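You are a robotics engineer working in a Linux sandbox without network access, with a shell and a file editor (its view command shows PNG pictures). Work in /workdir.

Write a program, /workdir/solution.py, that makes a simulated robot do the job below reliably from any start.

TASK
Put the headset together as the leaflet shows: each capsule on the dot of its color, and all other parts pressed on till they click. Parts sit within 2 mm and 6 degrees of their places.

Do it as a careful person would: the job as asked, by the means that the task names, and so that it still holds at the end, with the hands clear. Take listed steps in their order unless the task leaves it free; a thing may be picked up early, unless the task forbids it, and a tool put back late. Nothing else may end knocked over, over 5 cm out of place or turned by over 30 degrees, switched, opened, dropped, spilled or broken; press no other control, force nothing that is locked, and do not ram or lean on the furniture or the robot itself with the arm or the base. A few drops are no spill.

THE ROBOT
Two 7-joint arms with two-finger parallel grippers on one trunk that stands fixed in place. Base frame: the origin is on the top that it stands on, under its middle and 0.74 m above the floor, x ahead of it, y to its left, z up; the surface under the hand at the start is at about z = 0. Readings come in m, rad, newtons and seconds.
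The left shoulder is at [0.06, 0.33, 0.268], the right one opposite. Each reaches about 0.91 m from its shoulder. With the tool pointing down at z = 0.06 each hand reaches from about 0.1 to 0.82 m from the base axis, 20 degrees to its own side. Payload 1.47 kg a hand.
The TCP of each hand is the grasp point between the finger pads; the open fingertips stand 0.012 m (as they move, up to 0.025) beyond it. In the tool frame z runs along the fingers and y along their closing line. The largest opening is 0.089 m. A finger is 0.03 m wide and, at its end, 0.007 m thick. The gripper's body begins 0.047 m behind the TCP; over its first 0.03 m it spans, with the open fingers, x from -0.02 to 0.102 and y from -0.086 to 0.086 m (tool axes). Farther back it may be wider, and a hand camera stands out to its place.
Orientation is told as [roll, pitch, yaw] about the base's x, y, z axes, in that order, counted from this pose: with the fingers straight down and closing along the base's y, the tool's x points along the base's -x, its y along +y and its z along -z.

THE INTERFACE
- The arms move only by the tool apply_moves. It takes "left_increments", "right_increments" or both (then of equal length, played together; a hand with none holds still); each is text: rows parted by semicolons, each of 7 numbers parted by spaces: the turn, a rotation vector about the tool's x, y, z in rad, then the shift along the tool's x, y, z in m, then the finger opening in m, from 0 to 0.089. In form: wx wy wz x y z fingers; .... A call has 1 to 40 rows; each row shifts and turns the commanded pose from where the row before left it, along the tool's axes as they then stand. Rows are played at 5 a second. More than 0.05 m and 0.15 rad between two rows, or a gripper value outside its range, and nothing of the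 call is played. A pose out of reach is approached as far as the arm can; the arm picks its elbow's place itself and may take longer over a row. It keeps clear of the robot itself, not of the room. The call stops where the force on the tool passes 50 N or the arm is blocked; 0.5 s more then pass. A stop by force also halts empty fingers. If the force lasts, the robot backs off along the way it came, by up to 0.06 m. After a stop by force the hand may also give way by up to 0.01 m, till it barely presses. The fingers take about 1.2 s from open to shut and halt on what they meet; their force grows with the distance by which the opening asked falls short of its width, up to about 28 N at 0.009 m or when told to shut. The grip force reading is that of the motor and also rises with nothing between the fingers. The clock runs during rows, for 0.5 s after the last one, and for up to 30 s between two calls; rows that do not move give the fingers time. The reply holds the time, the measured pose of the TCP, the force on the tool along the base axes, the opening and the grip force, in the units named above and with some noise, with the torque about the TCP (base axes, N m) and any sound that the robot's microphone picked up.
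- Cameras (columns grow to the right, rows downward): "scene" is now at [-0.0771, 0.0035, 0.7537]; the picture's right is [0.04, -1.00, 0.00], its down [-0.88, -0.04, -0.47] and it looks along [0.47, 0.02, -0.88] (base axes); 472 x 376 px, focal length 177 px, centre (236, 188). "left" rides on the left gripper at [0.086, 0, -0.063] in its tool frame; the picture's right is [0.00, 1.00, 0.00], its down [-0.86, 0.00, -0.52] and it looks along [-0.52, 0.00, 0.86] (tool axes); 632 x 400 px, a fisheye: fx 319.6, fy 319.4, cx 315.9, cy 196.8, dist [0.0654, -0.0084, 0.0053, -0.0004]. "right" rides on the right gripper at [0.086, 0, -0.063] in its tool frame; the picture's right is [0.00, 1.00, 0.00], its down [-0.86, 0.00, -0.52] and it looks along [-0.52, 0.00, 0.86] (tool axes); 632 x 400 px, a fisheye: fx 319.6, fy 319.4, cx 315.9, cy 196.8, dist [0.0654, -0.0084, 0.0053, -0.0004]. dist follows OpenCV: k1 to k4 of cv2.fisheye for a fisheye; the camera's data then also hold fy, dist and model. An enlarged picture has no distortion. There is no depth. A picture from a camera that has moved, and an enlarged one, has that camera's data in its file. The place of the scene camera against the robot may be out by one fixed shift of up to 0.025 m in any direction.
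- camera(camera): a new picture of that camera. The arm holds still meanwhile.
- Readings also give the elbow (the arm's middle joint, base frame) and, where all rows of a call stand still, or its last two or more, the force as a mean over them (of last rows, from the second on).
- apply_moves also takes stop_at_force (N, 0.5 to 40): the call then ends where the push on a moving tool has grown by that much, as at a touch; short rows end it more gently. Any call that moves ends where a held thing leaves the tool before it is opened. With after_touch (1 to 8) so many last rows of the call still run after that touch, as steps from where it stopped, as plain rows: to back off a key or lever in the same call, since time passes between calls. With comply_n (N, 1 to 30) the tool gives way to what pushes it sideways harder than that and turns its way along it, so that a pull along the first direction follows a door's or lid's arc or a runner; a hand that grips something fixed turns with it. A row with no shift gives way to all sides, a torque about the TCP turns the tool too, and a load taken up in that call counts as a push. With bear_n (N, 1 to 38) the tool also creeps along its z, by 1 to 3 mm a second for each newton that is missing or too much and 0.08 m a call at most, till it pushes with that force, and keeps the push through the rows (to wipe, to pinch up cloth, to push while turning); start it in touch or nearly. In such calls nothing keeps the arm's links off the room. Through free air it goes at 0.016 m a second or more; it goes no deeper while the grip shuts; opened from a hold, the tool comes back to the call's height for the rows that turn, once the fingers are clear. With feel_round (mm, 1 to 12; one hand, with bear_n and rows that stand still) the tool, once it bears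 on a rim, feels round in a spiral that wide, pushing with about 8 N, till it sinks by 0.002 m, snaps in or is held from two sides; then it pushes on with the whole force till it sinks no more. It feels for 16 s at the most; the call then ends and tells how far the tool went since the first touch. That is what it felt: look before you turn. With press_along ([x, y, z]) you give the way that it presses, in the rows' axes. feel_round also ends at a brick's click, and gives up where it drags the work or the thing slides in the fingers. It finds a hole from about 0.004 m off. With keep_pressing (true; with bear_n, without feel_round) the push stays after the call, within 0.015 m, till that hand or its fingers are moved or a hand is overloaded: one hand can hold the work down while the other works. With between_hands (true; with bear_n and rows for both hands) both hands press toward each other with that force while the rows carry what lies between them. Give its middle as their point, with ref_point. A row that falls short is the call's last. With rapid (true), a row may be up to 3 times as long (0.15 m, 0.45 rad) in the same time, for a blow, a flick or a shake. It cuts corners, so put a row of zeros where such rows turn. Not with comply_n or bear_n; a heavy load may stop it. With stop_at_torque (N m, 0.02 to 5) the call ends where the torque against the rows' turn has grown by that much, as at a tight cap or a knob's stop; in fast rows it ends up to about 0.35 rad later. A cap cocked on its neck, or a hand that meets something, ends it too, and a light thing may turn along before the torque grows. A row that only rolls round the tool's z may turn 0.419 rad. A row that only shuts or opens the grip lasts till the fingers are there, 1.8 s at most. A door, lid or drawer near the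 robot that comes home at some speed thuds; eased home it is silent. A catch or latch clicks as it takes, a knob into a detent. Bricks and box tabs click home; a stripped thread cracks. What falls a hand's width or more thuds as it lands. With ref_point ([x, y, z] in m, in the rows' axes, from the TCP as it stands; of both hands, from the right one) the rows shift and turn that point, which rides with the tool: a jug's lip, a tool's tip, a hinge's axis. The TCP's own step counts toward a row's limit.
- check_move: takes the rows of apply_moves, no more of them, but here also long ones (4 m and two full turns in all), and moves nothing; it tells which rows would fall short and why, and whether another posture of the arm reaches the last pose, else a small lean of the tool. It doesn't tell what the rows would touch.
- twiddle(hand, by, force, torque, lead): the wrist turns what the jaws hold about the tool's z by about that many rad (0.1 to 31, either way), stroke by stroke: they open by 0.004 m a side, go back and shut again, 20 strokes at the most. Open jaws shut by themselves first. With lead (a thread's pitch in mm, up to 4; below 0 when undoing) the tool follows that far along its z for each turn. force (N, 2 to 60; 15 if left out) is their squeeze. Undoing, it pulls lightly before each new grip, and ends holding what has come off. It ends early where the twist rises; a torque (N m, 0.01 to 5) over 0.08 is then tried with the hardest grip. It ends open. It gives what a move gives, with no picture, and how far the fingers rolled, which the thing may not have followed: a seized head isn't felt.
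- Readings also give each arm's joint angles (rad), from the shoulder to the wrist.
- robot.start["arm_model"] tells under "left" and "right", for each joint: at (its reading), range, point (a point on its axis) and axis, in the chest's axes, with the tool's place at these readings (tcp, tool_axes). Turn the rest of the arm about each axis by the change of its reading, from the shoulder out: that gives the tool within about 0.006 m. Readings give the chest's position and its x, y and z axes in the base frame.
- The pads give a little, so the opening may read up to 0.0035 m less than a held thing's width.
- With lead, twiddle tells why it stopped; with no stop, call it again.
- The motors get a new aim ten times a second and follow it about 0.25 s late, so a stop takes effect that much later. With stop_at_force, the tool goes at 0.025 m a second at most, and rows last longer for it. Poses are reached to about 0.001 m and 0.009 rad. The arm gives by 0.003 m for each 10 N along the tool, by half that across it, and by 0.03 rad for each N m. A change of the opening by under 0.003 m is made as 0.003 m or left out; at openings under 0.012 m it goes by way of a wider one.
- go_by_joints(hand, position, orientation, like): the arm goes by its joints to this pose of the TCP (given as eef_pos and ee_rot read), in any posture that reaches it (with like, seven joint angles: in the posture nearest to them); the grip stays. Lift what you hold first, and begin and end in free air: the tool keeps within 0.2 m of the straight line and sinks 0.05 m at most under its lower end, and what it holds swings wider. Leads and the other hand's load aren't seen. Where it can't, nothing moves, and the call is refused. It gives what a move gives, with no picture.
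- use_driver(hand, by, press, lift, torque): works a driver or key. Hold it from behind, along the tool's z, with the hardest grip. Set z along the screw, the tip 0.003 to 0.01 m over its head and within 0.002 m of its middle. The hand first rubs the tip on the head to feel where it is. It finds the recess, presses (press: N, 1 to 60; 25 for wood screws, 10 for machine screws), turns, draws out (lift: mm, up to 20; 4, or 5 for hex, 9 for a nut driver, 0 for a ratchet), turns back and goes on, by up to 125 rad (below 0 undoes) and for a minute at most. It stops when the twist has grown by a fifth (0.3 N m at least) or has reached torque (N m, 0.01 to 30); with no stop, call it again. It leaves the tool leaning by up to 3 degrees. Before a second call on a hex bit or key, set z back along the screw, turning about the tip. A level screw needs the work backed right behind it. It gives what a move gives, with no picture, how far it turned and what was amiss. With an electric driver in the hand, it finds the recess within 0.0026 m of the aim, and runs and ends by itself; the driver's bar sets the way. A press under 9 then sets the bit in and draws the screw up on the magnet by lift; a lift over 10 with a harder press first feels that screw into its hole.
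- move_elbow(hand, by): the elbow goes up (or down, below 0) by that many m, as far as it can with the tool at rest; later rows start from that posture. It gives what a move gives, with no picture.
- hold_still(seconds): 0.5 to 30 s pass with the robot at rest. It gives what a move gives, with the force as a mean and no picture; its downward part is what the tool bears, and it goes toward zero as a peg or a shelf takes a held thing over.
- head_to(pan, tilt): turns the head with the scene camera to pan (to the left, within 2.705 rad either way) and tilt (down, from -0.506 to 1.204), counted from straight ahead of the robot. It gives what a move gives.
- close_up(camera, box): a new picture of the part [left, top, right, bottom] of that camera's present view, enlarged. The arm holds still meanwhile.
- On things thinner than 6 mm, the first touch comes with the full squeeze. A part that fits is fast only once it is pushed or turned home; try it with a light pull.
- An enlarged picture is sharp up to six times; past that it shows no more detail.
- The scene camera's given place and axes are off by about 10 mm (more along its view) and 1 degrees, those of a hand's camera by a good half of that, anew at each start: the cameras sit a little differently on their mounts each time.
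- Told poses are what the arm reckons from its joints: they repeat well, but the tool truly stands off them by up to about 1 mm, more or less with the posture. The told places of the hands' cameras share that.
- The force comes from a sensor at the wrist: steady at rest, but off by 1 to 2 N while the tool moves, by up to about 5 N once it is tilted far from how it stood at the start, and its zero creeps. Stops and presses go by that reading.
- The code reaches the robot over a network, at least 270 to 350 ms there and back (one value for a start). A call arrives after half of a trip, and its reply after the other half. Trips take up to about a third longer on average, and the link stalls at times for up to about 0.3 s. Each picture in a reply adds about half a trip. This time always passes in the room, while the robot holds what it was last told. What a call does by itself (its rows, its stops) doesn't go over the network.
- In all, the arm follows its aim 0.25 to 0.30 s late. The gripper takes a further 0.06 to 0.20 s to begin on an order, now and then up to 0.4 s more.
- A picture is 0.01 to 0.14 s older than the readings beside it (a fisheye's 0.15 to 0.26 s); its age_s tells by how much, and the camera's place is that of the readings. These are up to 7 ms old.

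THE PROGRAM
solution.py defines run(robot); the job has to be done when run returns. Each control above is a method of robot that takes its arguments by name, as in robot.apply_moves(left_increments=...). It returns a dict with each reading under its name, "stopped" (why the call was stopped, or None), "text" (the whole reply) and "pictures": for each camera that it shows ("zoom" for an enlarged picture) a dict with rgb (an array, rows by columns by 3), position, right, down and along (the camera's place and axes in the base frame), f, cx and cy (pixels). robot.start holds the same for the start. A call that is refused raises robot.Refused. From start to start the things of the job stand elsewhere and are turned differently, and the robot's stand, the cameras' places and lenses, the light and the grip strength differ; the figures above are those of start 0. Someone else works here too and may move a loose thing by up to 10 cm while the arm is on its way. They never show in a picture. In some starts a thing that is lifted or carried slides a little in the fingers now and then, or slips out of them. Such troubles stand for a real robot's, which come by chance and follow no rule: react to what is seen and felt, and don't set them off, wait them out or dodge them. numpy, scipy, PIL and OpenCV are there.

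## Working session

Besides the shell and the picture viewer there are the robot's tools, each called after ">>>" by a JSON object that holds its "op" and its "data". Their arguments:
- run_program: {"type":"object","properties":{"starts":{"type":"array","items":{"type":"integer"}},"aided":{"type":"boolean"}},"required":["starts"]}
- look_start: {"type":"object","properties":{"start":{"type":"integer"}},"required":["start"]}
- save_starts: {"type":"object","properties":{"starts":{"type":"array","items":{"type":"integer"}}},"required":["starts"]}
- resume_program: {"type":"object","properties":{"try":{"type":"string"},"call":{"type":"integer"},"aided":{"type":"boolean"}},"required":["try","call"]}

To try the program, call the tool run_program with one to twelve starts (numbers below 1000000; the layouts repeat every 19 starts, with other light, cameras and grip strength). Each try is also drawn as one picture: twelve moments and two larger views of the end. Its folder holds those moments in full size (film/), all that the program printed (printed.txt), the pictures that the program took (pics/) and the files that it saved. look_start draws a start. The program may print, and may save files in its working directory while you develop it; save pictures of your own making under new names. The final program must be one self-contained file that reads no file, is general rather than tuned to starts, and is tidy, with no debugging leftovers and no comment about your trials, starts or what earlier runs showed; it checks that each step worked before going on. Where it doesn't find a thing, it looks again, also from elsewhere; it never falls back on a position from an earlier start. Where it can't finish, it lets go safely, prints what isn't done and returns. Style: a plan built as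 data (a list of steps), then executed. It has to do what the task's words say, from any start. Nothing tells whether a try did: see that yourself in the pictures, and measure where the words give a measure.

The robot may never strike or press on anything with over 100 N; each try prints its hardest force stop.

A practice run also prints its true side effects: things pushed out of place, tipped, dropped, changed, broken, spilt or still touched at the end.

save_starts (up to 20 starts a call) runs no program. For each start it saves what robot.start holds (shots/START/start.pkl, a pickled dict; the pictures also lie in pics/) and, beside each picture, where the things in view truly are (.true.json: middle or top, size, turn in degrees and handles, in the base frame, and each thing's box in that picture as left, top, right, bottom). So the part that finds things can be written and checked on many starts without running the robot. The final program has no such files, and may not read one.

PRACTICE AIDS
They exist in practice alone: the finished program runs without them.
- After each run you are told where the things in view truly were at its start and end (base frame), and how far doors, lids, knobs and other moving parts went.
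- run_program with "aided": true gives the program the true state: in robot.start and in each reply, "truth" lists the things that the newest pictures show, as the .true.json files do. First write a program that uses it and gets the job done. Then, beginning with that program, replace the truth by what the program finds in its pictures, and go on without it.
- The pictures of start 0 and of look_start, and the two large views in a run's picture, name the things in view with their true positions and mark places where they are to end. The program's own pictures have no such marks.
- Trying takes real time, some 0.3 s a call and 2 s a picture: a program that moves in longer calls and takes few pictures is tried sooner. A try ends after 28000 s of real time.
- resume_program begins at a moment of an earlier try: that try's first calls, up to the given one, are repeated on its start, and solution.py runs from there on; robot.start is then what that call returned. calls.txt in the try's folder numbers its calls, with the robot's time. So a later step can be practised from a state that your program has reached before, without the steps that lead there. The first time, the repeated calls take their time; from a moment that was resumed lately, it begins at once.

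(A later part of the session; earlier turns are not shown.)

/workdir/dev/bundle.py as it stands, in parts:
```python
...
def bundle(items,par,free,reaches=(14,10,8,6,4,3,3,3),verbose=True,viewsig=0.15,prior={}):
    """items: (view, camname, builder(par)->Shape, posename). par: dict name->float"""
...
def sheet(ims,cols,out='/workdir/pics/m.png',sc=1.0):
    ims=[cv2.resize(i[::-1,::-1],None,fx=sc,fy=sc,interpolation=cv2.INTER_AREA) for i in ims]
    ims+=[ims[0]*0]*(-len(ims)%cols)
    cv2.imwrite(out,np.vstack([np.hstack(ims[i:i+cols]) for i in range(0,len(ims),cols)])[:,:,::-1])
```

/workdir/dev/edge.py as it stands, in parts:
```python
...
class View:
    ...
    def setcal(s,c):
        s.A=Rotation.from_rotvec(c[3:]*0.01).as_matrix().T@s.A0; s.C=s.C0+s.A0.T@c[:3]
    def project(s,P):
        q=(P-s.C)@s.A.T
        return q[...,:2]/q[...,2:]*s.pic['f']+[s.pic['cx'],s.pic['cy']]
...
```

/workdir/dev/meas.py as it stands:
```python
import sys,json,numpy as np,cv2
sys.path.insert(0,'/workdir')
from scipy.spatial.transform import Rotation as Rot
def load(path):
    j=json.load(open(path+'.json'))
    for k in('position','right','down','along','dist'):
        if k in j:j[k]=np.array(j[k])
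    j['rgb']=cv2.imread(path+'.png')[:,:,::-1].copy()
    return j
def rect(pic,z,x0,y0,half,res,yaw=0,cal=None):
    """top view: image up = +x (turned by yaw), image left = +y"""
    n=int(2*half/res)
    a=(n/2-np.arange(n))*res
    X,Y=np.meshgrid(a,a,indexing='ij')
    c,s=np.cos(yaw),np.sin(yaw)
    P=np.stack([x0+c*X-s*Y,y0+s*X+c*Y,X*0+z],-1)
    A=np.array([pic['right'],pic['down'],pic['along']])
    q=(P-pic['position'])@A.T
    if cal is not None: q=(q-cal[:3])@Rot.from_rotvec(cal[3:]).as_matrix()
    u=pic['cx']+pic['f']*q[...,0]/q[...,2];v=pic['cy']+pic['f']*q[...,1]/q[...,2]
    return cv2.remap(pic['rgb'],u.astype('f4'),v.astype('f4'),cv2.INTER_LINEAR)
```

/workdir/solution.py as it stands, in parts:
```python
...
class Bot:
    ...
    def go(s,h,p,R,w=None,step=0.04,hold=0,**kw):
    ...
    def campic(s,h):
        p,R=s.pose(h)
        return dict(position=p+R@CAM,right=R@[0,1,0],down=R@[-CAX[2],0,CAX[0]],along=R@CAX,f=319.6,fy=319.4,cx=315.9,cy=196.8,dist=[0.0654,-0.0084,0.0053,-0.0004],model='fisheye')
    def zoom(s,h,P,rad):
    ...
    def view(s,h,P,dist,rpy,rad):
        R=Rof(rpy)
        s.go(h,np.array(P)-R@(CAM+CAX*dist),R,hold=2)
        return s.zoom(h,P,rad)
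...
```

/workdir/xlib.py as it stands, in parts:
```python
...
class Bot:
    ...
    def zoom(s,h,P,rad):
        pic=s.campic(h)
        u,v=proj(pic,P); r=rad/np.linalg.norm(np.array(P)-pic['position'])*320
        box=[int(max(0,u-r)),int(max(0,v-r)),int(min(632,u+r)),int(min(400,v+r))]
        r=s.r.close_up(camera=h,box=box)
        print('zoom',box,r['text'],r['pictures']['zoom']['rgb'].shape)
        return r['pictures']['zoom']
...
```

```bash
cd /workdir
cd dev; cat > g5.py <<'E'
from bundle import *
from pm import *
import pickle
R='/workdir/runs/004_start0/pics/'
V=lambda n:View(load(R+n+'_zoom'))
from scipy.optimize import least_squares
pk={'052':[((327,-118,17),(327,334))],'054':[((327,-118,17),(327,290))],'057':[((327,-118,17),(323,259))],'060':[((373,-193,16),(328,333))],'063':[((373,-193,16),(322,319))],'066':[((373,-193,16),(327,317))]}
views={n:V(n) for n in pk}
def res(x):
    o=[]
    for n,l in pk.items():
        views[n].setcal(x[:6])
        for P,uv in l: o+=list(views[n].project(np.array(P,float)+(np.r_[x[6:8],0] if P[0]<350 else np.r_[x[8:10],0]))-(631-np.array(uv)))
    o.append((views['052'].project(np.array([327,-118+23.5,15.7]))-views['052'].project(np.array([327,-118-23.5,15.7])))[0]-421)
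    return np.r_[o,x[:3]*0.3,x[3:6],x[6:]]
r=least_squares(res,np.zeros(10));print(r.x.round(2),r.fun.round(1));x=r.x
v=views['052'];v.setcal(x[:6])
def back(uv,z):
    u=631-np.array(uv,float);d=v.A.T@[(u[0]-v.pic['cx'])/v.pic['f'],(u[1]-v.pic['cy'])/v.pic['f'],1];return v.C+d*(z-v.C[2])/d[2]
c=back((327,334),17);ang=[]
for uv in[(369,343),(411,352),(453,362)]:
    d=back(uv,17)-c;print(np.hypot(*d[:2]),np.arctan2(d[1],d[0]));ang.append((np.hypot(*d[:2]),np.arctan2(d[1],d[0])))
par={f'R{k}':x[k] for k in range(6)}
par.update(g_R=23.5,g_h1=15.6,g_R2=22.3,g_h=16.8,g_d=1.3,g_dz=16.9,Gx=c[0],Gy=c[1],Gz=0,Ga=ang[2][1]*100,g_a1=0,g_a2=0,g_a3=0,g_r1=ang[0][0],g_r2=ang[1][0],g_r3=ang[2][0])
par.update(w_R0=10,w_R=10,w_h1=15,w_R2=8.5,w_h2=20.5,w_R3=5,w_h=23,Wx=373+x[8],Wy=-193+x[9],Wz=0,Wa=0)
items=[(views[n],'R',grille,'G') for n in('052','054','057')]+[(views[n],'R',foam,'W') for n in('060','063','066')]
par,ims=bundle(items,par,[k for k in par if k not in('Gz','Wz','Wa','g_a3')],reaches=(14,10,8,6,5,4,3,3),prior={k:1.0 for k in par if '_' in k},verbose=False)
pickle.dump(par,open('par_r.pkl','wb'))
import glob
f=[load(n[:-4])['rgb'] for n in sorted(glob.glob('/workdir/runs/006_start0/pics/*zoom.png'))]
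sheet(ims+[f[0],f[2],f[4],f[5]],5,sc=0.6)
E
python3 g5.py | grep -v 'view offs'
```

```text
[ 1.67  3.16 -2.48  0.48 -0.85  0.36  0.08 -1.05 -0.41 -0.69] [ 0.9  4.7  0.8 -0.8 -0.1 -8.2  0.1 -5.5 -0.6  2.5 -0.7  6.4  1.   0.5
  0.9 -0.7  0.5 -0.9  0.4  0.1 -1.1 -0.4 -0.7]
4.754004122504032 -1.784445319095998
9.510192092036151 -1.7844453190959992
14.29221905570393 -1.7920201162187233
R0=1.16(1.85) R1=1.81(1.34) R2=-2.64(2.42) R3=-0.20(0.60) R4=-1.20(0.76) R5=0.56(1.18) g_R=23.50(0.29) g_h1=15.76(0.38) g_R2=21.99(0.27) g_h=17.27(0.35) g_d=1.18(0.03) g_dz=17.51(0.32) Gx=326.67(0.41) Gy=-120.30(0.92) Ga=-179.48(1.30) g_a1=0.00(0.92) g_a2=0.00(0.66) g_r1=4.75(0.11) g_r2=9.53(0.14) g_r3=14.29(0.18) w_R0=9.41(0.22) w_R=10.38(0.13) w_h1=15.12(0.40) w_R2=8.31(0.51) w_h2=20.39(0.79) w_R3=5.01(0.93) w_h=23.01(0.83) Wx=373.07(0.40) Wy=-194.80(0.93)
```

View /workdir/pics/m.png

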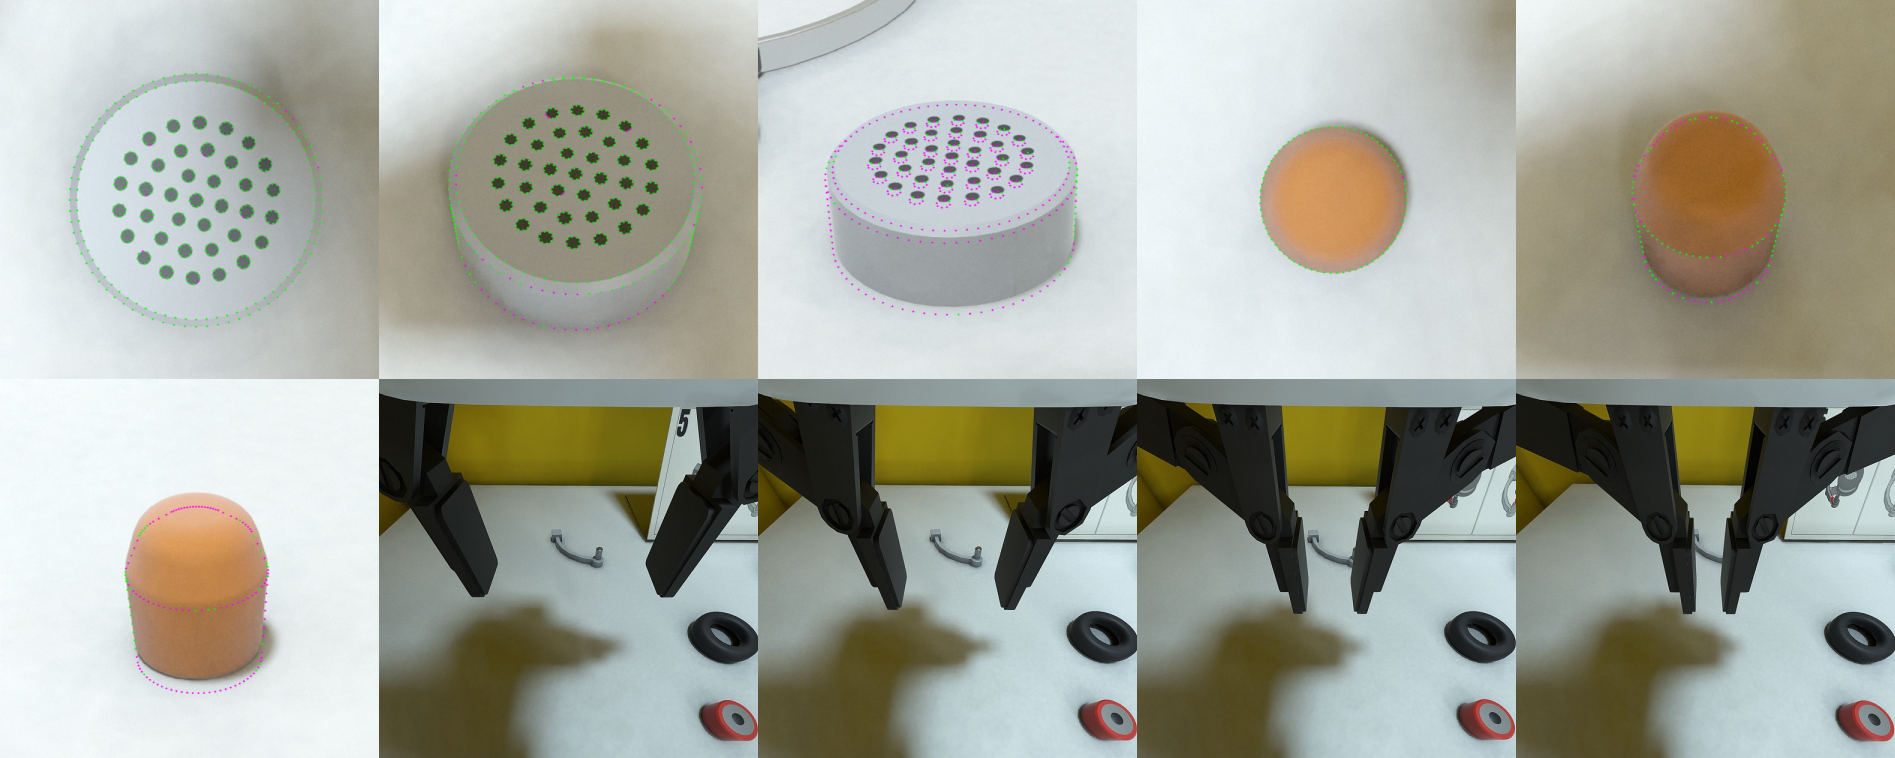

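```bash
cd /workdir/dev; cat > v1_geom.py <<'E'
import itertools
import math
from collections import namedtuple

import cv2
import numpy as np
from scipy.optimize import least_squares
from scipy.spatial.transform import Rotation

# ----------------------------------------------------------------------------
# Geometry (millimetres and radians throughout)
# ----------------------------------------------------------------------------

UP = np.array([0.0, 0.0, 1.0])


def unit(v):
    return v / (np.linalg.norm(v, axis=-1, keepdims=True) + 1e-12)


def wrap(angle):
    return (angle + np.pi) % (2 * np.pi) - np.pi


def turn(rotvec):
    return Rotation.from_rotvec(rotvec).as_matrix()


def radial(angles):
    return np.stack([np.cos(angles), np.sin(angles), np.zeros_like(angles)], -1)


def rectangle(x, y, half_x, half_y):
    return [(x - half_x, y - half_y), (x + half_x, y - half_y),
            (x + half_x, y + half_y), (x - half_x, y + half_y)]


def strip(line, half_width):
    """The outline of a band of even width along a polyline."""
    line = np.array(line, float)
    side = unit(np.gradient(line, axis=0))[:, ::-1] * [-half_width, half_width]
    return np.vstack([line - side, (line + side)[::-1]])


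def in_polygon(polygon, x, y):
    inside = np.zeros(len(x), bool)
    for (x0, y0), (x1, y1) in zip(polygon, np.roll(polygon, -1, 0)):
        if y0 != y1:
            inside ^= ((y0 > y) != (y1 > y)) & (x < x0 + (y - y0) * (x1 - x0) / (y1 - y0))
    return inside


class Pose:
    """A rigid placement: calling it maps points from its own axes outward."""

    def __init__(self, p=(0, 0, 0), R=None):
        self.p = np.array(p, float)
        self.R = np.eye(3) if R is None else R

    @staticmethod
    def level(p, yaw=0.0):
        return Pose(p, turn(UP * yaw))

    def __call__(self, points):
        return np.asarray(points, float) @ self.R.T + self.p

    def __mul__(self, other):
        return Pose(self(other.p), self.R @ other.R)

    def inverse(self):
        return Pose(-self.p @ self.R, self.R.T)

    def shifted(self, by):
        return Pose(self.p + by, self.R)

    def nudged(self, step, axes=None):
        """Shifted by step[:3] and turned in place by step[3:], both given in `axes`."""
        axes = np.eye(3) if axes is None else axes
        return Pose(self.p + axes @ step[:3], turn(axes @ step[3:]) @ self.R)

    @property
    def yaw(self):
        return math.atan2(self.R[1, 0] - self.R[0, 1], self.R[0, 0] + self.R[1, 1])

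    @property
    def tilt(self):
        return math.acos(np.clip(self.R[2, 2], -1, 1))


class Shape:
    """Solids, and sample points on the edges that they show in a picture.

    A row of `edges` holds: point, tangent, the normals of the two faces that
    meet there, and whether it is a crease (or else shows only as an outline).
    """

    def __init__(self):
        self.edges = np.zeros((0, 13))
        self.solids = []

    def _add(self, points, tangent, normal_a, normal_b, crease):
        columns = [np.broadcast_to(unit(np.asarray(v, float)), points.shape)
                   for v in (tangent, normal_a, normal_b)]
        flag = np.full((len(points), 1), float(crease))
        self.edges = np.vstack([self.edges, np.hstack([points, *columns, flag])])
        return self

    def line(self, a, b, normal_a=UP, normal_b=UP, crease=True, gap=1.5):
        a, b = np.array(a, float), np.array(b, float)
        count = max(1, round(np.linalg.norm(b - a) / gap))
        share = (np.arange(count)[:, None] + 0.5) / count
        return self._add(a + share * (b - a), b - a, normal_a, normal_b, crease)

    def ring(self, r, z, at=(0, 0), count=72, face_a=(0, 1), face_b=(0, 1), crease=True):
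        out = radial((np.arange(count) + 0.5) * 2 * np.pi / count)
        return self._add(out * r + [*at, z], np.cross(UP, out), out * face_a[0] + UP * face_a[1],
                         out * face_b[0] + UP * face_b[1], crease)

    def lathe(self, profile, at=(0, 0), smooth=(), count=72):
        """A turned solid from its counter-clockwise (radius, height) profile."""
        profile = np.array(profile, float)
        run = np.roll(profile, -1, 0) - profile
        face = unit(run[:, ::-1] * [1, -1])
        angles = np.arange(count) * 2 * np.pi / count
        for i, (r, z) in enumerate(profile):
            if r > 0:
                self.ring(r, z, at, count, face[i - 1], face[i], i not in smooth)
            if abs(run[i, 1]) > 2 and r + run[i, 0] > 0:
                levels = max(2, round(abs(run[i, 1]) / 1.5))
                facets = [radial(angles + s * np.pi / count) * face[i, 0] + UP * face[i, 1]
                          for s in (-1, 1)]
                for share in (np.arange(levels) + 0.5) / levels:
                    side_r, side_z = profile[i] + share * run[i]
                    self._add(radial(angles) * side_r + [*at, side_z],
                              radial(angles) * run[i, 0] + UP * run[i, 1], *facets, False)
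        self.solids.append((profile, np.array(at, float), None))
        return self

    def prism(self, outline, bottom, top, gap=1.5):
        """An upright solid from its counter-clockwise outline."""
        outline = np.array(outline, float)
        following = np.roll(outline, -1, 0)
        face = unit(np.cross(np.c_[following - outline, np.zeros(len(outline))], UP))
        for i, (a, b) in enumerate(zip(outline, following)):
            self.line([*a, top], [*b, top], face[i], UP, gap=gap)
            self.line([*a, bottom], [*b, bottom], face[i], -UP, gap=gap)
            self.line([*a, bottom], [*a, top], face[i - 1], face[i],
                      face[i - 1] @ face[i] < 0.6, gap)
        self.solids.append((outline, None, (bottom, top)))
        return self

    def join(self, other, at=(0, 0, 0), edges=True):
        """Takes in another shape, shifted; without its edges it only hides things."""
        at = np.array(at, float)
        if edges:
            self.edges = np.vstack([self.edges, other.edges + np.r_[at, np.zeros(10)]])
        for polygon, axis, span in other.solids:
            if span is None:
                self.solids.append((polygon + [0, at[2]], axis + at[:2], None))
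            else:
                self.solids.append((polygon + at[:2], None, np.add(span, at[2])))
        return self

    def contains(self, points):
        inside = np.zeros(points.shape[:-1], bool)
        x, y, z = np.moveaxis(points, -1, 0)
        for polygon, axis, span in self.solids:
            if span is None:
                a, b, near = np.hypot(x - axis[0], y - axis[1]) + 1e-6, z, True
            else:
                a, b, near = x, y, (z > span[0]) & (z < span[1])
            low, high = polygon.min(0), polygon.max(0)
            near = near & (a > low[0]) & (a < high[0]) & (b > low[1]) & (b < high[1])
            if near.any():
                inside[near] |= in_polygon(polygon, a[near], b[near])
        return inside

    def hides(self, points, eye, steps):
        rays = points[:, None] + unit(eye - points)[:, None] * steps[:, None]
        return self.contains(rays).any(1)

    def seen_from(self, eye):
        """The points and tangents of the edges that show from `eye`."""
        e = self.edges
        sight = eye - e[:, :3]
        front_a, front_b = (sight * e[:, 6:9]).sum(1) > 0, (sight * e[:, 9:12]).sum(1) > 0
        e = e[(front_a ^ front_b) | (front_a & (e[:, 12] > 0))]
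        lifted = e[:, :3] + 0.15 * unit(e[:, 6:9] + e[:, 9:12])
        e = e[~self.hides(lifted, eye, np.r_[0, np.geomspace(0.4, 60, 28)])]
        return e[:, :3], e[:, 3:6]
E
cat > v2_fit.py <<'E'


# ----------------------------------------------------------------------------
# Pictures, and fitting a shape's edges to them
# ----------------------------------------------------------------------------

def told_place(picture):
    axes = np.column_stack([picture["right"], picture["down"], picture["along"]])
    return Pose(np.array(picture["position"]) * 1000, Rotation.from_matrix(axes).as_matrix())


class View:
    """An undistorted picture; `mount` corrects the camera's told place."""

    def __init__(self, picture, mount=Pose(), blockers=()):
        self.told = told_place(picture)
        self.place = self.told * mount
        self.f, self.centre = picture["f"], np.array([picture["cx"], picture["cy"]])
        self.blockers = list(blockers)
        self.image = cv2.GaussianBlur(picture["rgb"].astype(np.float32), (0, 0), 1.0)
        self.size = np.array(self.image.shape[1::-1])
        gradient = sum(way * cv2.Sobel(self.image, cv2.CV_32F, dx, 1 - dx) / 8
                       for way, dx in ((1, 1), (1j, 0)))
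        power = (abs(gradient) ** 2).sum(2)
        level = cv2.GaussianBlur(self.image.mean(2), (0, 0), 3) + 10
        self.grain = math.sqrt(np.percentile(power, 35))
        # The edge direction as a doubled angle, with a length that saturates with contrast.
        field = (gradient ** 2).sum(2) / (power + (0.012 * level) ** 2 + (2 * self.grain) ** 2)
        self._fields = {0: np.dstack([field.real, field.imag]).astype(np.float32)}

    def project(self, points, place=None):
        place = place or self.place
        q = (points - place.p) @ place.R
        return q[..., :2] / np.maximum(q[..., 2:], 1) * self.f + self.centre

    def ray(self, pixel):
        return unit(self.place.R @ [*((pixel - self.centre) / self.f), 1])

    def within(self, pixels, margin=3):
        return ((pixels > margin) & (pixels < self.size - 1 - margin)).all(-1)

    def scale(self, point):
        """Pixels per millimetre at a point."""
        return self.f / max((point - self.place.p) @ self.place.R[:, 2], 1)

    def field(self, blur):
        level = max(0, round(2 * math.log2(max(blur, 1e-3))))
        if level not in self._fields:
            self._fields[level] = cv2.GaussianBlur(self._fields[0], (0, 0), 2 ** (level / 2))
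        return self._fields[level]

    def colour(self, points):
        pixels = np.clip(self.project(points).round().astype(int), 0, self.size - 1)
        return np.median(self.image[pixels[:, 1], pixels[:, 0]], axis=0)

    def outline(self, shape, pose):
        """The shape's edges that nothing known hides: points and tangents, in its own axes."""
        points, tangents = shape.seen_from(pose.inverse()(self.place.p))
        for blocker, place in self.blockers:
            into = place.inverse()
            free = ~blocker.hides(into(pose(points)), into(self.place.p), np.arange(0, 150, 2.5))
            points, tangents = points[free], tangents[free]
        return points, tangents

    def trace(self, points, tangents, pose):
        """Edge points in the picture, with the edges' unit normals."""
        pixels = self.project(pose(points))
        along = unit(self.project(pose(points + 0.1 * tangents)) - pixels)
        return pixels, along[:, ::-1] * [-1, 1]

    def nearest_edges(self, pixels, normals, reach):
        """How far along each normal the likeliest edge lies, and how clear it is (0 to 1)."""
        offsets = np.arange(-reach - 1, reach + 1.01, 0.5)
        across = pixels[:, None] + normals[:, None] * offsets[:, None]
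        profile = sum(cv2.remap(self.image, (across + t * normals[:, None, ::-1] * [1, -1])
                                .astype(np.float32), None, cv2.INTER_CUBIC,
                                borderMode=cv2.BORDER_REPLICATE) for t in (-2, 0, 2)) / 3
        slope = np.linalg.norm(profile[:, 2:] - profile[:, :-2], axis=2)
        floor = (0.012 * (profile[:, 1:-1].mean(2) + 10)) ** 2 + (1.5 * self.grain) ** 2
        clear = (slope ** 2 / (slope ** 2 + floor))[:, 1:-1]
        before, at, after = slope[:, :-2], slope[:, 1:-1], slope[:, 2:]
        clear = clear * ((at > before) & (at >= after))
        offsets = offsets[2:-2]
        best = (np.arange(len(pixels)), (clear * np.exp(-2 * (offsets / reach) ** 2)).argmax(1))
        bend = np.minimum((before - 2 * at + after)[best], -1e-6)
        return offsets[best[1]] + np.clip(0.25 * (before - after)[best] / bend, -0.5, 0.5), clear[best]


def lookup(field, pixels):
    """The field's values at pixels (any leading shape), zero outside of the picture."""
    flat = pixels.reshape(-1, pixels.shape[-2], 2).astype(np.float32)
    parts = [cv2.remap(field, flat[i:i + 30000], None, cv2.INTER_LINEAR)
             for i in range(0, len(flat), 30000)]
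    return np.concatenate(parts).reshape(pixels.shape)


def agreement(view, shape, pose, shifts, blur, most=260):
    """How well the picture's edges follow the shape's, at each shift of the pose."""
    points, tangents = view.outline(shape, pose)
    if len(points) < 12:
        return np.zeros(len(shifts))
    some = np.unique(np.linspace(0, len(points) - 1, most).astype(int))
    _, normals = view.trace(points[some], tangents[some], pose)
    doubled = np.c_[normals[:, 0] ** 2 - normals[:, 1] ** 2, 2 * normals.prod(1)]
    q = ((pose(points[some]) - view.place.p) @ view.place.R).astype(np.float32)
    q = q + (shifts @ view.place.R).astype(np.float32)[:, None]
    pixels = q[..., :2] * (view.f / np.maximum(q[..., 2:], 1)) + view.centre
    values = lookup(view.field(blur * view.scale(pose.p)), pixels)
    return values.reshape(len(shifts), -1) @ doubled.ravel() / len(some)


def search(view, shape, pose, spans, step, lever, axes=None, keep=1):
    """The best poses on a grid of +-spans about `pose` (three shifts, three turns).

    `lever` is the length by which a turn's step is matched to a shift's.
    """
    axes = np.eye(3) if axes is None else axes
    pitches = [step] * 3 + [step / lever] * 3
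    ticks = [np.arange(-round(span / pitch), round(span / pitch) + 1) * pitch
             for span, pitch in zip(spans, pitches)]
    shifts = np.array(list(itertools.product(*ticks[:3]))) @ axes.T
    found = []
    for rotvec in itertools.product(*ticks[3:]):
        turned = pose.nudged(np.r_[0, 0, 0, rotvec], axes)
        scores = agreement(view, shape, turned, shifts, 0.55 * step)
        for _ in range(keep):
            best = scores.argmax()
            found.append((scores[best], turned.shifted(shifts[best])))
            scores[np.linalg.norm(shifts - shifts[best], axis=1) < 2.5 * step] = -1
    return [pose for _, pose in sorted(found, key=lambda item: -item[0])[:keep]]


Fit = namedtuple("Fit", "pose quality count")


def refine(view, shape, pose, freedom, axes=None, reaches=(8, 5, 3, 2.5)):
    """Draws the pose onto the picture's edges; `freedom` says how far each of the six may go.

    The quality is the share of the shape's edges in view that the picture bears out.
    """
    freedom = np.maximum(freedom, 1e-6)
    total = np.zeros(6)
    for reach in reaches:
        points, tangents = view.outline(shape, pose)
        pixels, normals = view.trace(points, tangents, pose)
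        inside = view.within(pixels)
        if inside.sum() < 12:
            return Fit(pose, 0.0, 0)
        points, pixels, normals = points[inside], pixels[inside], normals[inside]
        offsets, clear = view.nearest_edges(pixels, normals, reach)
        slopes = np.column_stack([
            ((view.project(pose.nudged(1e-4 * e, axes)(points)) - pixels) * normals).sum(1) / 1e-4
            for e in np.eye(6)])
        step = np.zeros(6)
        for _ in range(6):
            weight = clear / (1 + ((offsets - slopes @ step) / (0.35 * reach)) ** 2) ** 2 / 4
            step = np.linalg.solve(slopes.T @ (slopes * weight[:, None]) + np.diag(freedom ** -2),
                                   slopes.T @ (weight * offsets) - total / freedom ** 2)
        pose, total = pose.nudged(step, axes), total + step
    miss = offsets - slopes @ step
    return Fit(pose, float(np.mean(clear * np.exp(-0.5 * (miss / 0.9) ** 2))), len(points))


def locate(view, shape, guess, spans, freedom, lever, axes=None, step=2.0, tries=3):
    """Searches about a guess, from coarse to fine, and returns the best fit."""
    fits = []
    loose = np.array(spans) > 0
    for pose in search(view, shape, guess, spans, step, lever, axes, tries):
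        fine = step
        while fine * view.scale(pose.p) > 5:
            fine /= 2
            pose, = search(view, shape, pose, loose * np.repeat([3 * fine, 2 * fine / lever], 3),
                           fine, lever, axes)
        fits.append(refine(view, shape, pose, freedom, axes))
    return max(fits, key=lambda fit: fit.quality)
E
cat > shapes0.py <<'E'


def grille_shape():
    s = Shape().lathe([(0, 0), (23.5, 0), (23.5, 15.6), (22.3, 16.8), (0, 16.8)])
    s.ring(1.2, 17, count=6)
    for k in (1, 2, 3):
        for at in radial(np.arange(6 * k) * np.pi / (3 * k)) * 4.76 * k:
            s.ring(1.2, 17, at[:2], count=6)
    return s
CAPSULE = Shape().lathe([(0, 0), (14, 0), (14, 15.9), (13, 16.9), (0, 16.9)]).ring(10.5, 17.05).ring(4.1, 17.05, count=36)
GRILLE = grille_shape()
GRILLE_BODY = Shape().lathe([(0, 0), (23.5, 0), (23.5, 15.6), (22.3, 16.8), (0, 16.8)])
CUSHION = Shape().lathe([(24, 0), (27, 0), (28.4, 6), (28.1, 12), (25.6, 16.4), (21.5, 17), (16.9, 16.1), (15.5, 10), (24, 8)], smooth=(2, 3, 4, 5, 6))
FOAM = Shape().lathe([(0, 0), (9.5, 0), (10.2, 15.1), (8.3, 21), (5, 23.4), (0, 23.4)], smooth=(3, 4))
BOOM = (Shape().prism(rectangle(0, 0, 7.9, 7.9), 0, 12.45, 0.9)
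        .prism(strip([(0, -6), (1.2, -23.06), (6.76, -39.17), (16.84, -53.59), (32.54, -65.91), (46.02, -71.26)], 3), 0.2, 8.65)
        .lathe([(0, 0), (8.5, 0), (8.5, 9), (7.5, 10), (4.5, 10), (4.5, 23), (3.5, 24), (0, 24)], (52.1, -73.7), count=36))
CUP = Shape().lathe([(0, 1.8), (25.45, 1.8), (25.45, 8.7), (20, 8.9), (20, 12.7), (18.8, 13.9), (15.45, 13.9), (14.45, 12.9), (14.45, 5.1), (0, 5.1)]).ring(11, 5.15)
LUG = (Shape().prism([(-72.2, -5.1), (-89.7, -20.15), (-92.1, -23.5), (-92.8, -28), (-90.9, -32.6), (-86.6, -35.65), (-81.45, -35.7), (-59.05, -20.6)], 0, 2.75, 1.1)
       .prism(rectangle(-84, -27, 3.8, 2.35), 2.75, 9.7, 0.7))
FRAME = Shape().join(LUG)
for x in (-50, 50):
    FRAME.join(CUP, (x, 0, 0)).prism(rectangle(x, 29.7, 7.8, 9.7), 0.8, 7.8)
E
cat > m1_arm.py <<'E'


# ----------------------------------------------------------------------------
# A hand. Its pose is level when the fingers point down: z up, x away from its camera.
# ----------------------------------------------------------------------------

TOOL_AXES = np.diag([-1.0, 1.0, -1.0])
WIDEST = 89.0


def fingertips(opening):
    """How far below the grasp point the fingertips are at this opening."""
    return float(np.interp(opening, [0, 16, 28, 47, 57, 70, 89],
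                           [24.4, 25.4, 25.1, 23.3, 21.7, 18.8, 12.2]))


def fingers_shape(opening):
    shape = Shape()
    for side in (-1, 1):
        shape.prism(rectangle(0, side * (opening / 2 + 5.5), 16, 6), -fingertips(opening) - 1, 40, 50)
    return shape


class Hand:
    def __init__(self, robot, side):
        self.robot, self.side = robot, side
        self.reply = robot.start
        self.aim = self.pose
        self.asked = self.opening
        self.lens = robot.start["pictures"][side]
        self.camera = self.pose.inverse() * told_place(self.lens)
        self.mount = Pose()

    def reading(self, name):
        return np.array(self.reply[f"{self.side}_{name}"], float)

    @property
    def pose(self):
        return Pose(self.reading("eef_pos") * 1000,
                    Rotation.from_euler("xyz", self.reading("ee_rot")).as_matrix())

    @property
    def opening(self):
        return float(self.reading("width")) * 1000

    def rows(self, poses, opening):
        rows, at = [], self.aim
        for pose in poses:
            step = at.inverse() * pose
            numbers = [*TOOL_AXES @ Rotation.from_matrix(step.R).as_rotvec(),
                       *TOOL_AXES @ step.p / 1000, opening / 1000]
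            rows.append(" ".join(f"{n:.6f}" for n in numbers))
            at = pose
        return "; ".join(rows)

    def between(self, start, goal, stride, swing=0.14):
        rotvec = Rotation.from_matrix(goal.R @ start.R.T).as_rotvec()
        count = max(1, math.ceil(np.linalg.norm(goal.p - start.p) / stride),
                    math.ceil(np.linalg.norm(rotvec) / swing))
        return [start.nudged(np.r_[goal.p - start.p, rotvec] * (i + 1) / count) for i in range(count)]

    def play(self, poses, opening=None, **options):
        if opening is not None:
            self.asked = opening
        self.reply = self.robot.apply_moves(**{self.side + "_increments": self.rows(poses, self.asked)}, **options)
        self.aim = self.pose if self.reply["stopped"] or "bear_n" in options else poses[-1]
        extra = [l for l in self.reply["text"].split("\n") if not l.startswith(("left", "right", "chest", "head", "clock"))]
        print(f"  {self.reply['clock']} {self.side} p{self.pose.p.round(1)} err{(self.pose.p - poses[-1].p).round(1)} tilt{self.pose.tilt:.3f} F{self.reading('ft_force')} T{self.reading('torque')} w{self.opening:.1f} g{self.reading('gripper_force')}", options or "", *extra)
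        return self.reply

    def move(self, *goals, opening=None, stride=40, **options):
        poses = []
        for goal in goals:
            poses += self.between(poses[-1] if poses else self.aim, goal, stride)
        for i in range(0, len(poses), 40):
            self.play(poses[i:i + 40], opening, **options)
        return self.reply

    def grip(self, opening):
        return self.play([self.aim], opening)

    def look(self, points, blockers=()):
        """A close-up of the points."""
        place = self.pose * self.camera * self.mount
        q = (np.array(points, float) - place.p) @ place.R
        off_axis = np.arctan2(np.hypot(q[:, 0], q[:, 1]), q[:, 2])
        bent = off_axis * (1 + sum(k * off_axis ** (2 * i + 2) for i, k in enumerate(self.lens["dist"])))
        pixels = unit(q[:, :2]) * bent[:, None] * self.lens["f"] + [self.lens["cx"], self.lens["cy"]]
        size = np.array(self.lens["rgb"].shape[1::-1])
        middle = (pixels.min(0) + pixels.max(0)) / 2
        half = np.maximum(np.ptp(pixels, axis=0) / 2, 52)
        low = np.clip(middle - half, 0, size - 100)
        high = np.clip(middle + half, low + 100, size)
        picture = self.robot.close_up(camera=self.side, box=[int(v) for v in (*low, *high)])["pictures"]["zoom"]
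        return View(picture, self.mount, [(fingers_shape(self.opening), self.pose), *blockers])
E
cat > dbg.py <<'E'


_n = itertools.count()
def show(view, items, tag=""):
    im = np.clip(255 * (view.image / 255.) ** 0.7, 0, 255).astype("u1")
    for shape, pose in items:
        pts, tan = view.outline(shape, pose)
        if not len(pts): continue
        px, nr = view.trace(pts, tan, pose)
        off, cl = view.nearest_edges(px, nr, 3)
        for p, o, c in zip(px, off, cl):
            cv2.circle(im, tuple((np.clip(p, -1e4, 1e4) * 16).round().astype(int).tolist()), 16, (0, 255, 0) if abs(o) < 1 and c > 0.4 else (255, 0, 255), -1, cv2.LINE_AA, 4)
    im = im[::-1, ::-1].copy()
    cv2.putText(im, tag, (5, 40), 0, 0.8, (0, 200, 255), 2)
    cv2.imwrite(f"dbg_{next(_n):03d}.png", im[:, :, ::-1])
np.set_printoptions(precision=2, suppress=True)
E
cat > x1.py <<'E'


def ball(p, r): return np.array(p) + r * np.vstack([np.eye(3), -np.eye(3)])
def run(robot):
    L, R = Hand(robot, "left"), Hand(robot, "right")
    L.mount = Pose([2.84, -1.16, 13.52], turn(np.array([0.55, -0.82, -0.13]) * 0.01))
    R.move(Pose.level([330, -420, 330]))
    h = L
    F = Pose.level([331.9, 8.6, 0], -1.5565)
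    def pick(shape, xy, yaw, width, tip, squeeze=0, lever=20, ayaw=0, spin=0, big=40):
        g = Pose.level([*xy, 0], ayaw)
        h.move(Pose.level([*h.aim.p[:2], 100], h.aim.yaw), Pose.level([*xy, 100], yaw), Pose.level([*xy, 75], yaw), opening=width + 16)
        v = h.look(ball(g([0, 0, 8]) if shape is not BOOM else g([26, -37, 8]), big))
        f = locate(v, shape, g, [6, 6, 0, 0, 0, spin], [5, 5, 3, 0, 0, spin], lever)
        print("part", f.pose.p, f.pose.yaw, f.quality, f.count); show(v, [(shape, f.pose)], "pick")
        goal = Pose.level([*f.pose.p[:2], tip + fingertips(width)], yaw if shape is not BOOM else f.pose.yaw + yaw - ayaw)
        h.move(goal.shifted(UP * 25), goal)
        h.grip(squeeze)
        held = h.pose.inverse() * Pose([*f.pose.p[:2], 0], f.pose.R)
        h.move(goal.shifted(UP * 60))
        return held
    def measure(shape, held, lever=20, spin=0, big=36):
        g = h.pose * held
        v = h.look(ball(g([0, 0, 8]) if shape is not BOOM else g([26, -37, 8]), big))
        f = locate(v, shape, g, [3, 1, 3, 0, 0, spin], [5, 5, 5, 0.02, 0.05, spin], lever, h.pose.R, step=1)
        now = h.pose.inverse() * f.pose
        print("held", held.p, "->", now.p, Rotation.from_matrix(now.R).as_rotvec(degrees=True), f.quality, f.count); show(v, [(shape, f.pose)], "held")
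        return now
    def under():
        back = h.aim
        h.move(Pose.level([*back.p[:2], 150], back.yaw), Pose.level([300, 50, 330], 0))
        R.move(Pose([300, -160, 230], turn([0, 0, np.pi / 2]) @ turn([0, -1.4, 0])))
        R.play([R.aim] * 2)
        R.look(ball(h.pose([0, 0, -25]), 40))
        R.move(Pose.level([330, -420, 330]))
    # red capsule
    held = pick(CAPSULE, (255.5, 236.4), 0.3, 28, 10, big=28)
    held = measure(CAPSULE, held, big=25)
    seat = F([50, 0, 5.1])
    h.move(Pose.level([seat[0] + 40, seat[1], 75], 0))
    v = h.look(ball(seat, 35), [(CAPSULE, h.pose * held)])
    f = locate(v, FRAME, F, [3, 3, 0, 0, 0, 0], [5, 5, 3, 0, 0, 0.002], 60)
    print("frame", f.pose.p, f.pose.yaw, f.quality, f.count); show(v, [(FRAME, f.pose)], "seat")
    held = measure(CAPSULE, held, big=25)
    goal = Pose.level(f.pose([50, 0, 5.1]) - held.p, 0)
    print("goal", goal.p)
    h.move(goal.shifted(UP * 30), goal.shifted(UP * 12))
    h.look(ball(seat, 35))
    h.move(goal.shifted(-UP * 2), stride=1.5, stop_at_force=4)
    h.grip(42)
    h.move(goal.shifted(UP * 60))
    h.look(ball(seat, 35))
    # grille
    held = pick(GRILLE, (327, -118.5), 0, 47, 6, spin=0.53, lever=14)
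    held = measure(GRILLE, held, spin=0.05)
    under()
    h.move(Pose.level([seat[0] + 45, seat[1], 80], 0))
    S = Shape().join(FRAME).join(CAPSULE, (50, 0, 5.1))
    v = h.look(ball(seat, 35), [(GRILLE, h.pose * held)])
    f = locate(v, S, F, [3, 3, 0, 0, 0, 0], [5, 5, 3, 0, 0, 0.002], 60)
    print("frame", f.pose.p, f.pose.yaw, f.quality, f.count); show(v, [(S, f.pose)], "seat")
    held = measure(GRILLE, held, spin=0.05)
    goal = Pose.level(f.pose([50, 0, 8.9]) - held.p, 0)
    print("goal", goal.p)
    h.move(goal.shifted(UP * 30), goal.shifted(UP * 8))
    h.move(goal.shifted(-UP * 2), stride=1.5, stop_at_force=4)
    for n in (8, 14, 20, 26):
        h.play([h.aim] * 8, bear_n=n)
    measure(GRILLE, held, spin=0.05)
    h.grip(62)
    h.move(goal.shifted(UP * 60))
    h.look(ball(seat + UP * 10, 35))
    # cushion
    held = pick(CUSHION, (335.4, 201.8), 0.3, 57, 5, big=45)
    held = measure(CUSHION, held, big=40)
    under()
    h.move(Pose.level([seat[0] + 50, seat[1], 90], 0))
    h.look(ball(seat + UP * 10, 35))
E
cat v1_geom.py v2_fit.py shapes0.py m1_arm.py dbg.py x1.py > ../solution.py
```

```text
(no output)
```

>>> {"op": "run_program", "data": {"starts": [0]}}

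```text
start 0: the program ran to its end; ended at 97 s after 53 calls; force stops 0; side effects: hs cushion left is still touched; picture: runs/007_start0/film.png
truly, at the start (base frame, m): headset frame middle [0.395, 0.019, 0.009], turned -89.0 degrees; blue speaker capsule middle [0.187, -0.134, 0.009], turned 113.0 degrees; red speaker capsule middle [0.255, 0.237, 0.009], turned 66.0 degrees; speaker grille middle [0.327, -0.118, 0.008], turned 78.0 degrees; ear cushion middle [0.335, 0.202, 0.008], turned -130.0 degrees; speaker grille middle [0.48, -0.251, 0.008], turned -62.0 degrees; ear cushion middle [0.16, -0.242, 0.008], turned -151.0 degrees; microphone boom middle [0.5, 0.349, 0.012], turned -83.0 degrees; foam windscreen middle [0.373, -0.193, 0.012], turned 4.0 degrees; headset leaflet middle [0.622, 0.022, 0.133], turned -90.0 degrees
truly, at the end (base frame, m): headset frame middle [0.397, 0.016, 0.009], turned -89.0 degrees; blue speaker capsule middle [0.187, -0.134, 0.009], turned 113.0 degrees; red speaker capsule middle [0.334, -0.045, 0.014], turned 49.0 degrees; speaker grille middle [0.329, -0.044, 0.02], turned 75.0 degrees; ear cushion middle [0.379, -0.037, 0.06], turned -138.0 degrees; speaker grille middle [0.48, -0.251, 0.008], turned -62.0 degrees; ear cushion middle [0.16, -0.242, 0.008], turned -151.0 degrees; microphone boom middle [0.5, 0.349, 0.012], turned -83.0 degrees; foam windscreen middle [0.373, -0.193, 0.012], turned 4.0 degrees; headset leaflet middle [0.622, 0.022, 0.133], turned -90.0 degrees
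g26.0 
frame [331.62   8.05  -0.03] -1.5565659015471298 0.5468969089174626 651
held [ -0.37  -0.08 -28.99] -> [  4.6   -1.6  -25.87] [ 0.32 -0.97 14.83] 0.262719971290164 358
goal [327.73 -40.35  34.74]
  52.8 left p[328.  -39.8  42.1] err[ 0.3  0.6 -0.6] tilt0.003 F[0.4 0.  0. ] T[-0.01  0.06  0.01] w45.2 g25.3 
  55.1 left p[328.3 -40.2  33.3] err[0.6 0.2 0.6] tilt0.003 F[0.2 0.  0.1] T[0.   0.03 0.  ] w45.2 g25.6 {'stop_at_force': 4}
  57.6 left p[329.5 -41.9  32.6] err[ 1.8 -1.5 -0.1] tilt0.007 F[-0.6  0.   6.8] T[ 0.01 -0.08  0.03] w45.2 g25.7 {'bear_n': 8}
  60.0 left p[329.8 -42.2  32.5] err[ 0.3 -0.3 -0.1] tilt0.009 F[-2.4  2.6 13.5] T[ 0.08 -0.09  0.07] w45.2 g25.4 {'bear_n': 14}
  62.5 left p[330.7 -42.9  32.6] err[ 0.9 -0.7  0.1] tilt0.012 F[-3.7  4.1 21.2] T[ 0.2  -0.12  0.09] w45.2 g25.9 {'bear_n': 20}
  65.1 left p[331.1 -43.9  32.3] err[ 0.4 -1.  -0.3] tilt0.014 F[-3.   3.7 24.3] T[ 0.27 -0.1   0.1 ] w45.2 g25.7 {'bear_n': 26}
held [  4.6   -1.6  -25.87] -> [  0.9   -0.22 -19.26] [ 0.07 -0.41 15.16] 0.611035101153454 347
  68.0 left p[331.  -43.6  32.5] err[-0.1  0.3  0.2] tilt0.014 F[0.2 0.  0.1] T[0.   0.03 0.  ] w61.6 g0.2 
  70.1 left p[325.9 -37.   80.8] err[ -1.8   3.4 -13.9] tilt0.015 F[0.3 0.1 0. ] T[-0.01  0.04  0.  ] w61.6 g0.0 
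  74.2 left p[334.  205.   62.9] err[ -1.4   3.2 -12.1] tilt0.012 F[0.2 0.  0.1] T[-0.01  0.03  0.01] w72.5 g0.0 
part [335.71 201.57  -0.95] 2.022360946320389e-13 0.372837418615863 178
  76.3 left p[333.6 204.   17.6] err[-2.1  2.4 -9.1] tilt0.011 F[-4.1 -1.3 10. ] T[0.06 0.   0.06] w73.7 g3.4 
  78.4 left p[337.1 202.4  23.4] err[ 1.4  0.8 -3.3] tilt0.000 F[-3.4 -0.3 24.5] T[-0.16  0.06  0.06] w47.6 g22.2 
  79.7 left p[333.5 205.1  73.6] err[ -2.2   3.5 -13.1] tilt0.014 F[ 0.1 -0.1 -0.4] T[0.02 0.02 0.  ] w41.3 g23.3 
held [ -1.58  -0.39 -23.4 ] -> [ -0.15   2.33 -25.38] [ -0.34  -0.23 -16.9 ] 0.2625815462924887 136
  83.8 left p[300.9  53.1 317.1] err[  0.9   3.1 -12.9] tilt0.015 F[0.3 0.1 0.1] T[-0.02  0.04  0.  ] w41.3 g22.5 
  87.7 right p[ 314.9 -280.6  277.5] err[  14.9 -120.6   47.5] tilt0.796 F[-0.4 -0.9  0.4] T[ 0.08 -0.03  0.  ] w88.9 g0.1 
  89.0 right p[ 314.8 -280.6  277.8] err[  14.8 -120.6   47.8] tilt0.793 F[-0.4 -1.   0.2] T[ 0.1  -0.04  0.01] w88.9 g0.1 
  93.5 right p[ 290.4 -455.3  495.8] err[-39.6 -35.3 165.8] tilt0.706 F[-0.1 -0.8 -0.5] T[ 0.04  0.06 -0.04] w88.9 g0.1 
  95.8 left p[381.5 -37.3  76. ] err[ -1.1   4.1 -14. ] tilt0.015 F[0.3 0.1 0.2] T[-0.04  0.04  0.  ] w39.8 g24.8
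```

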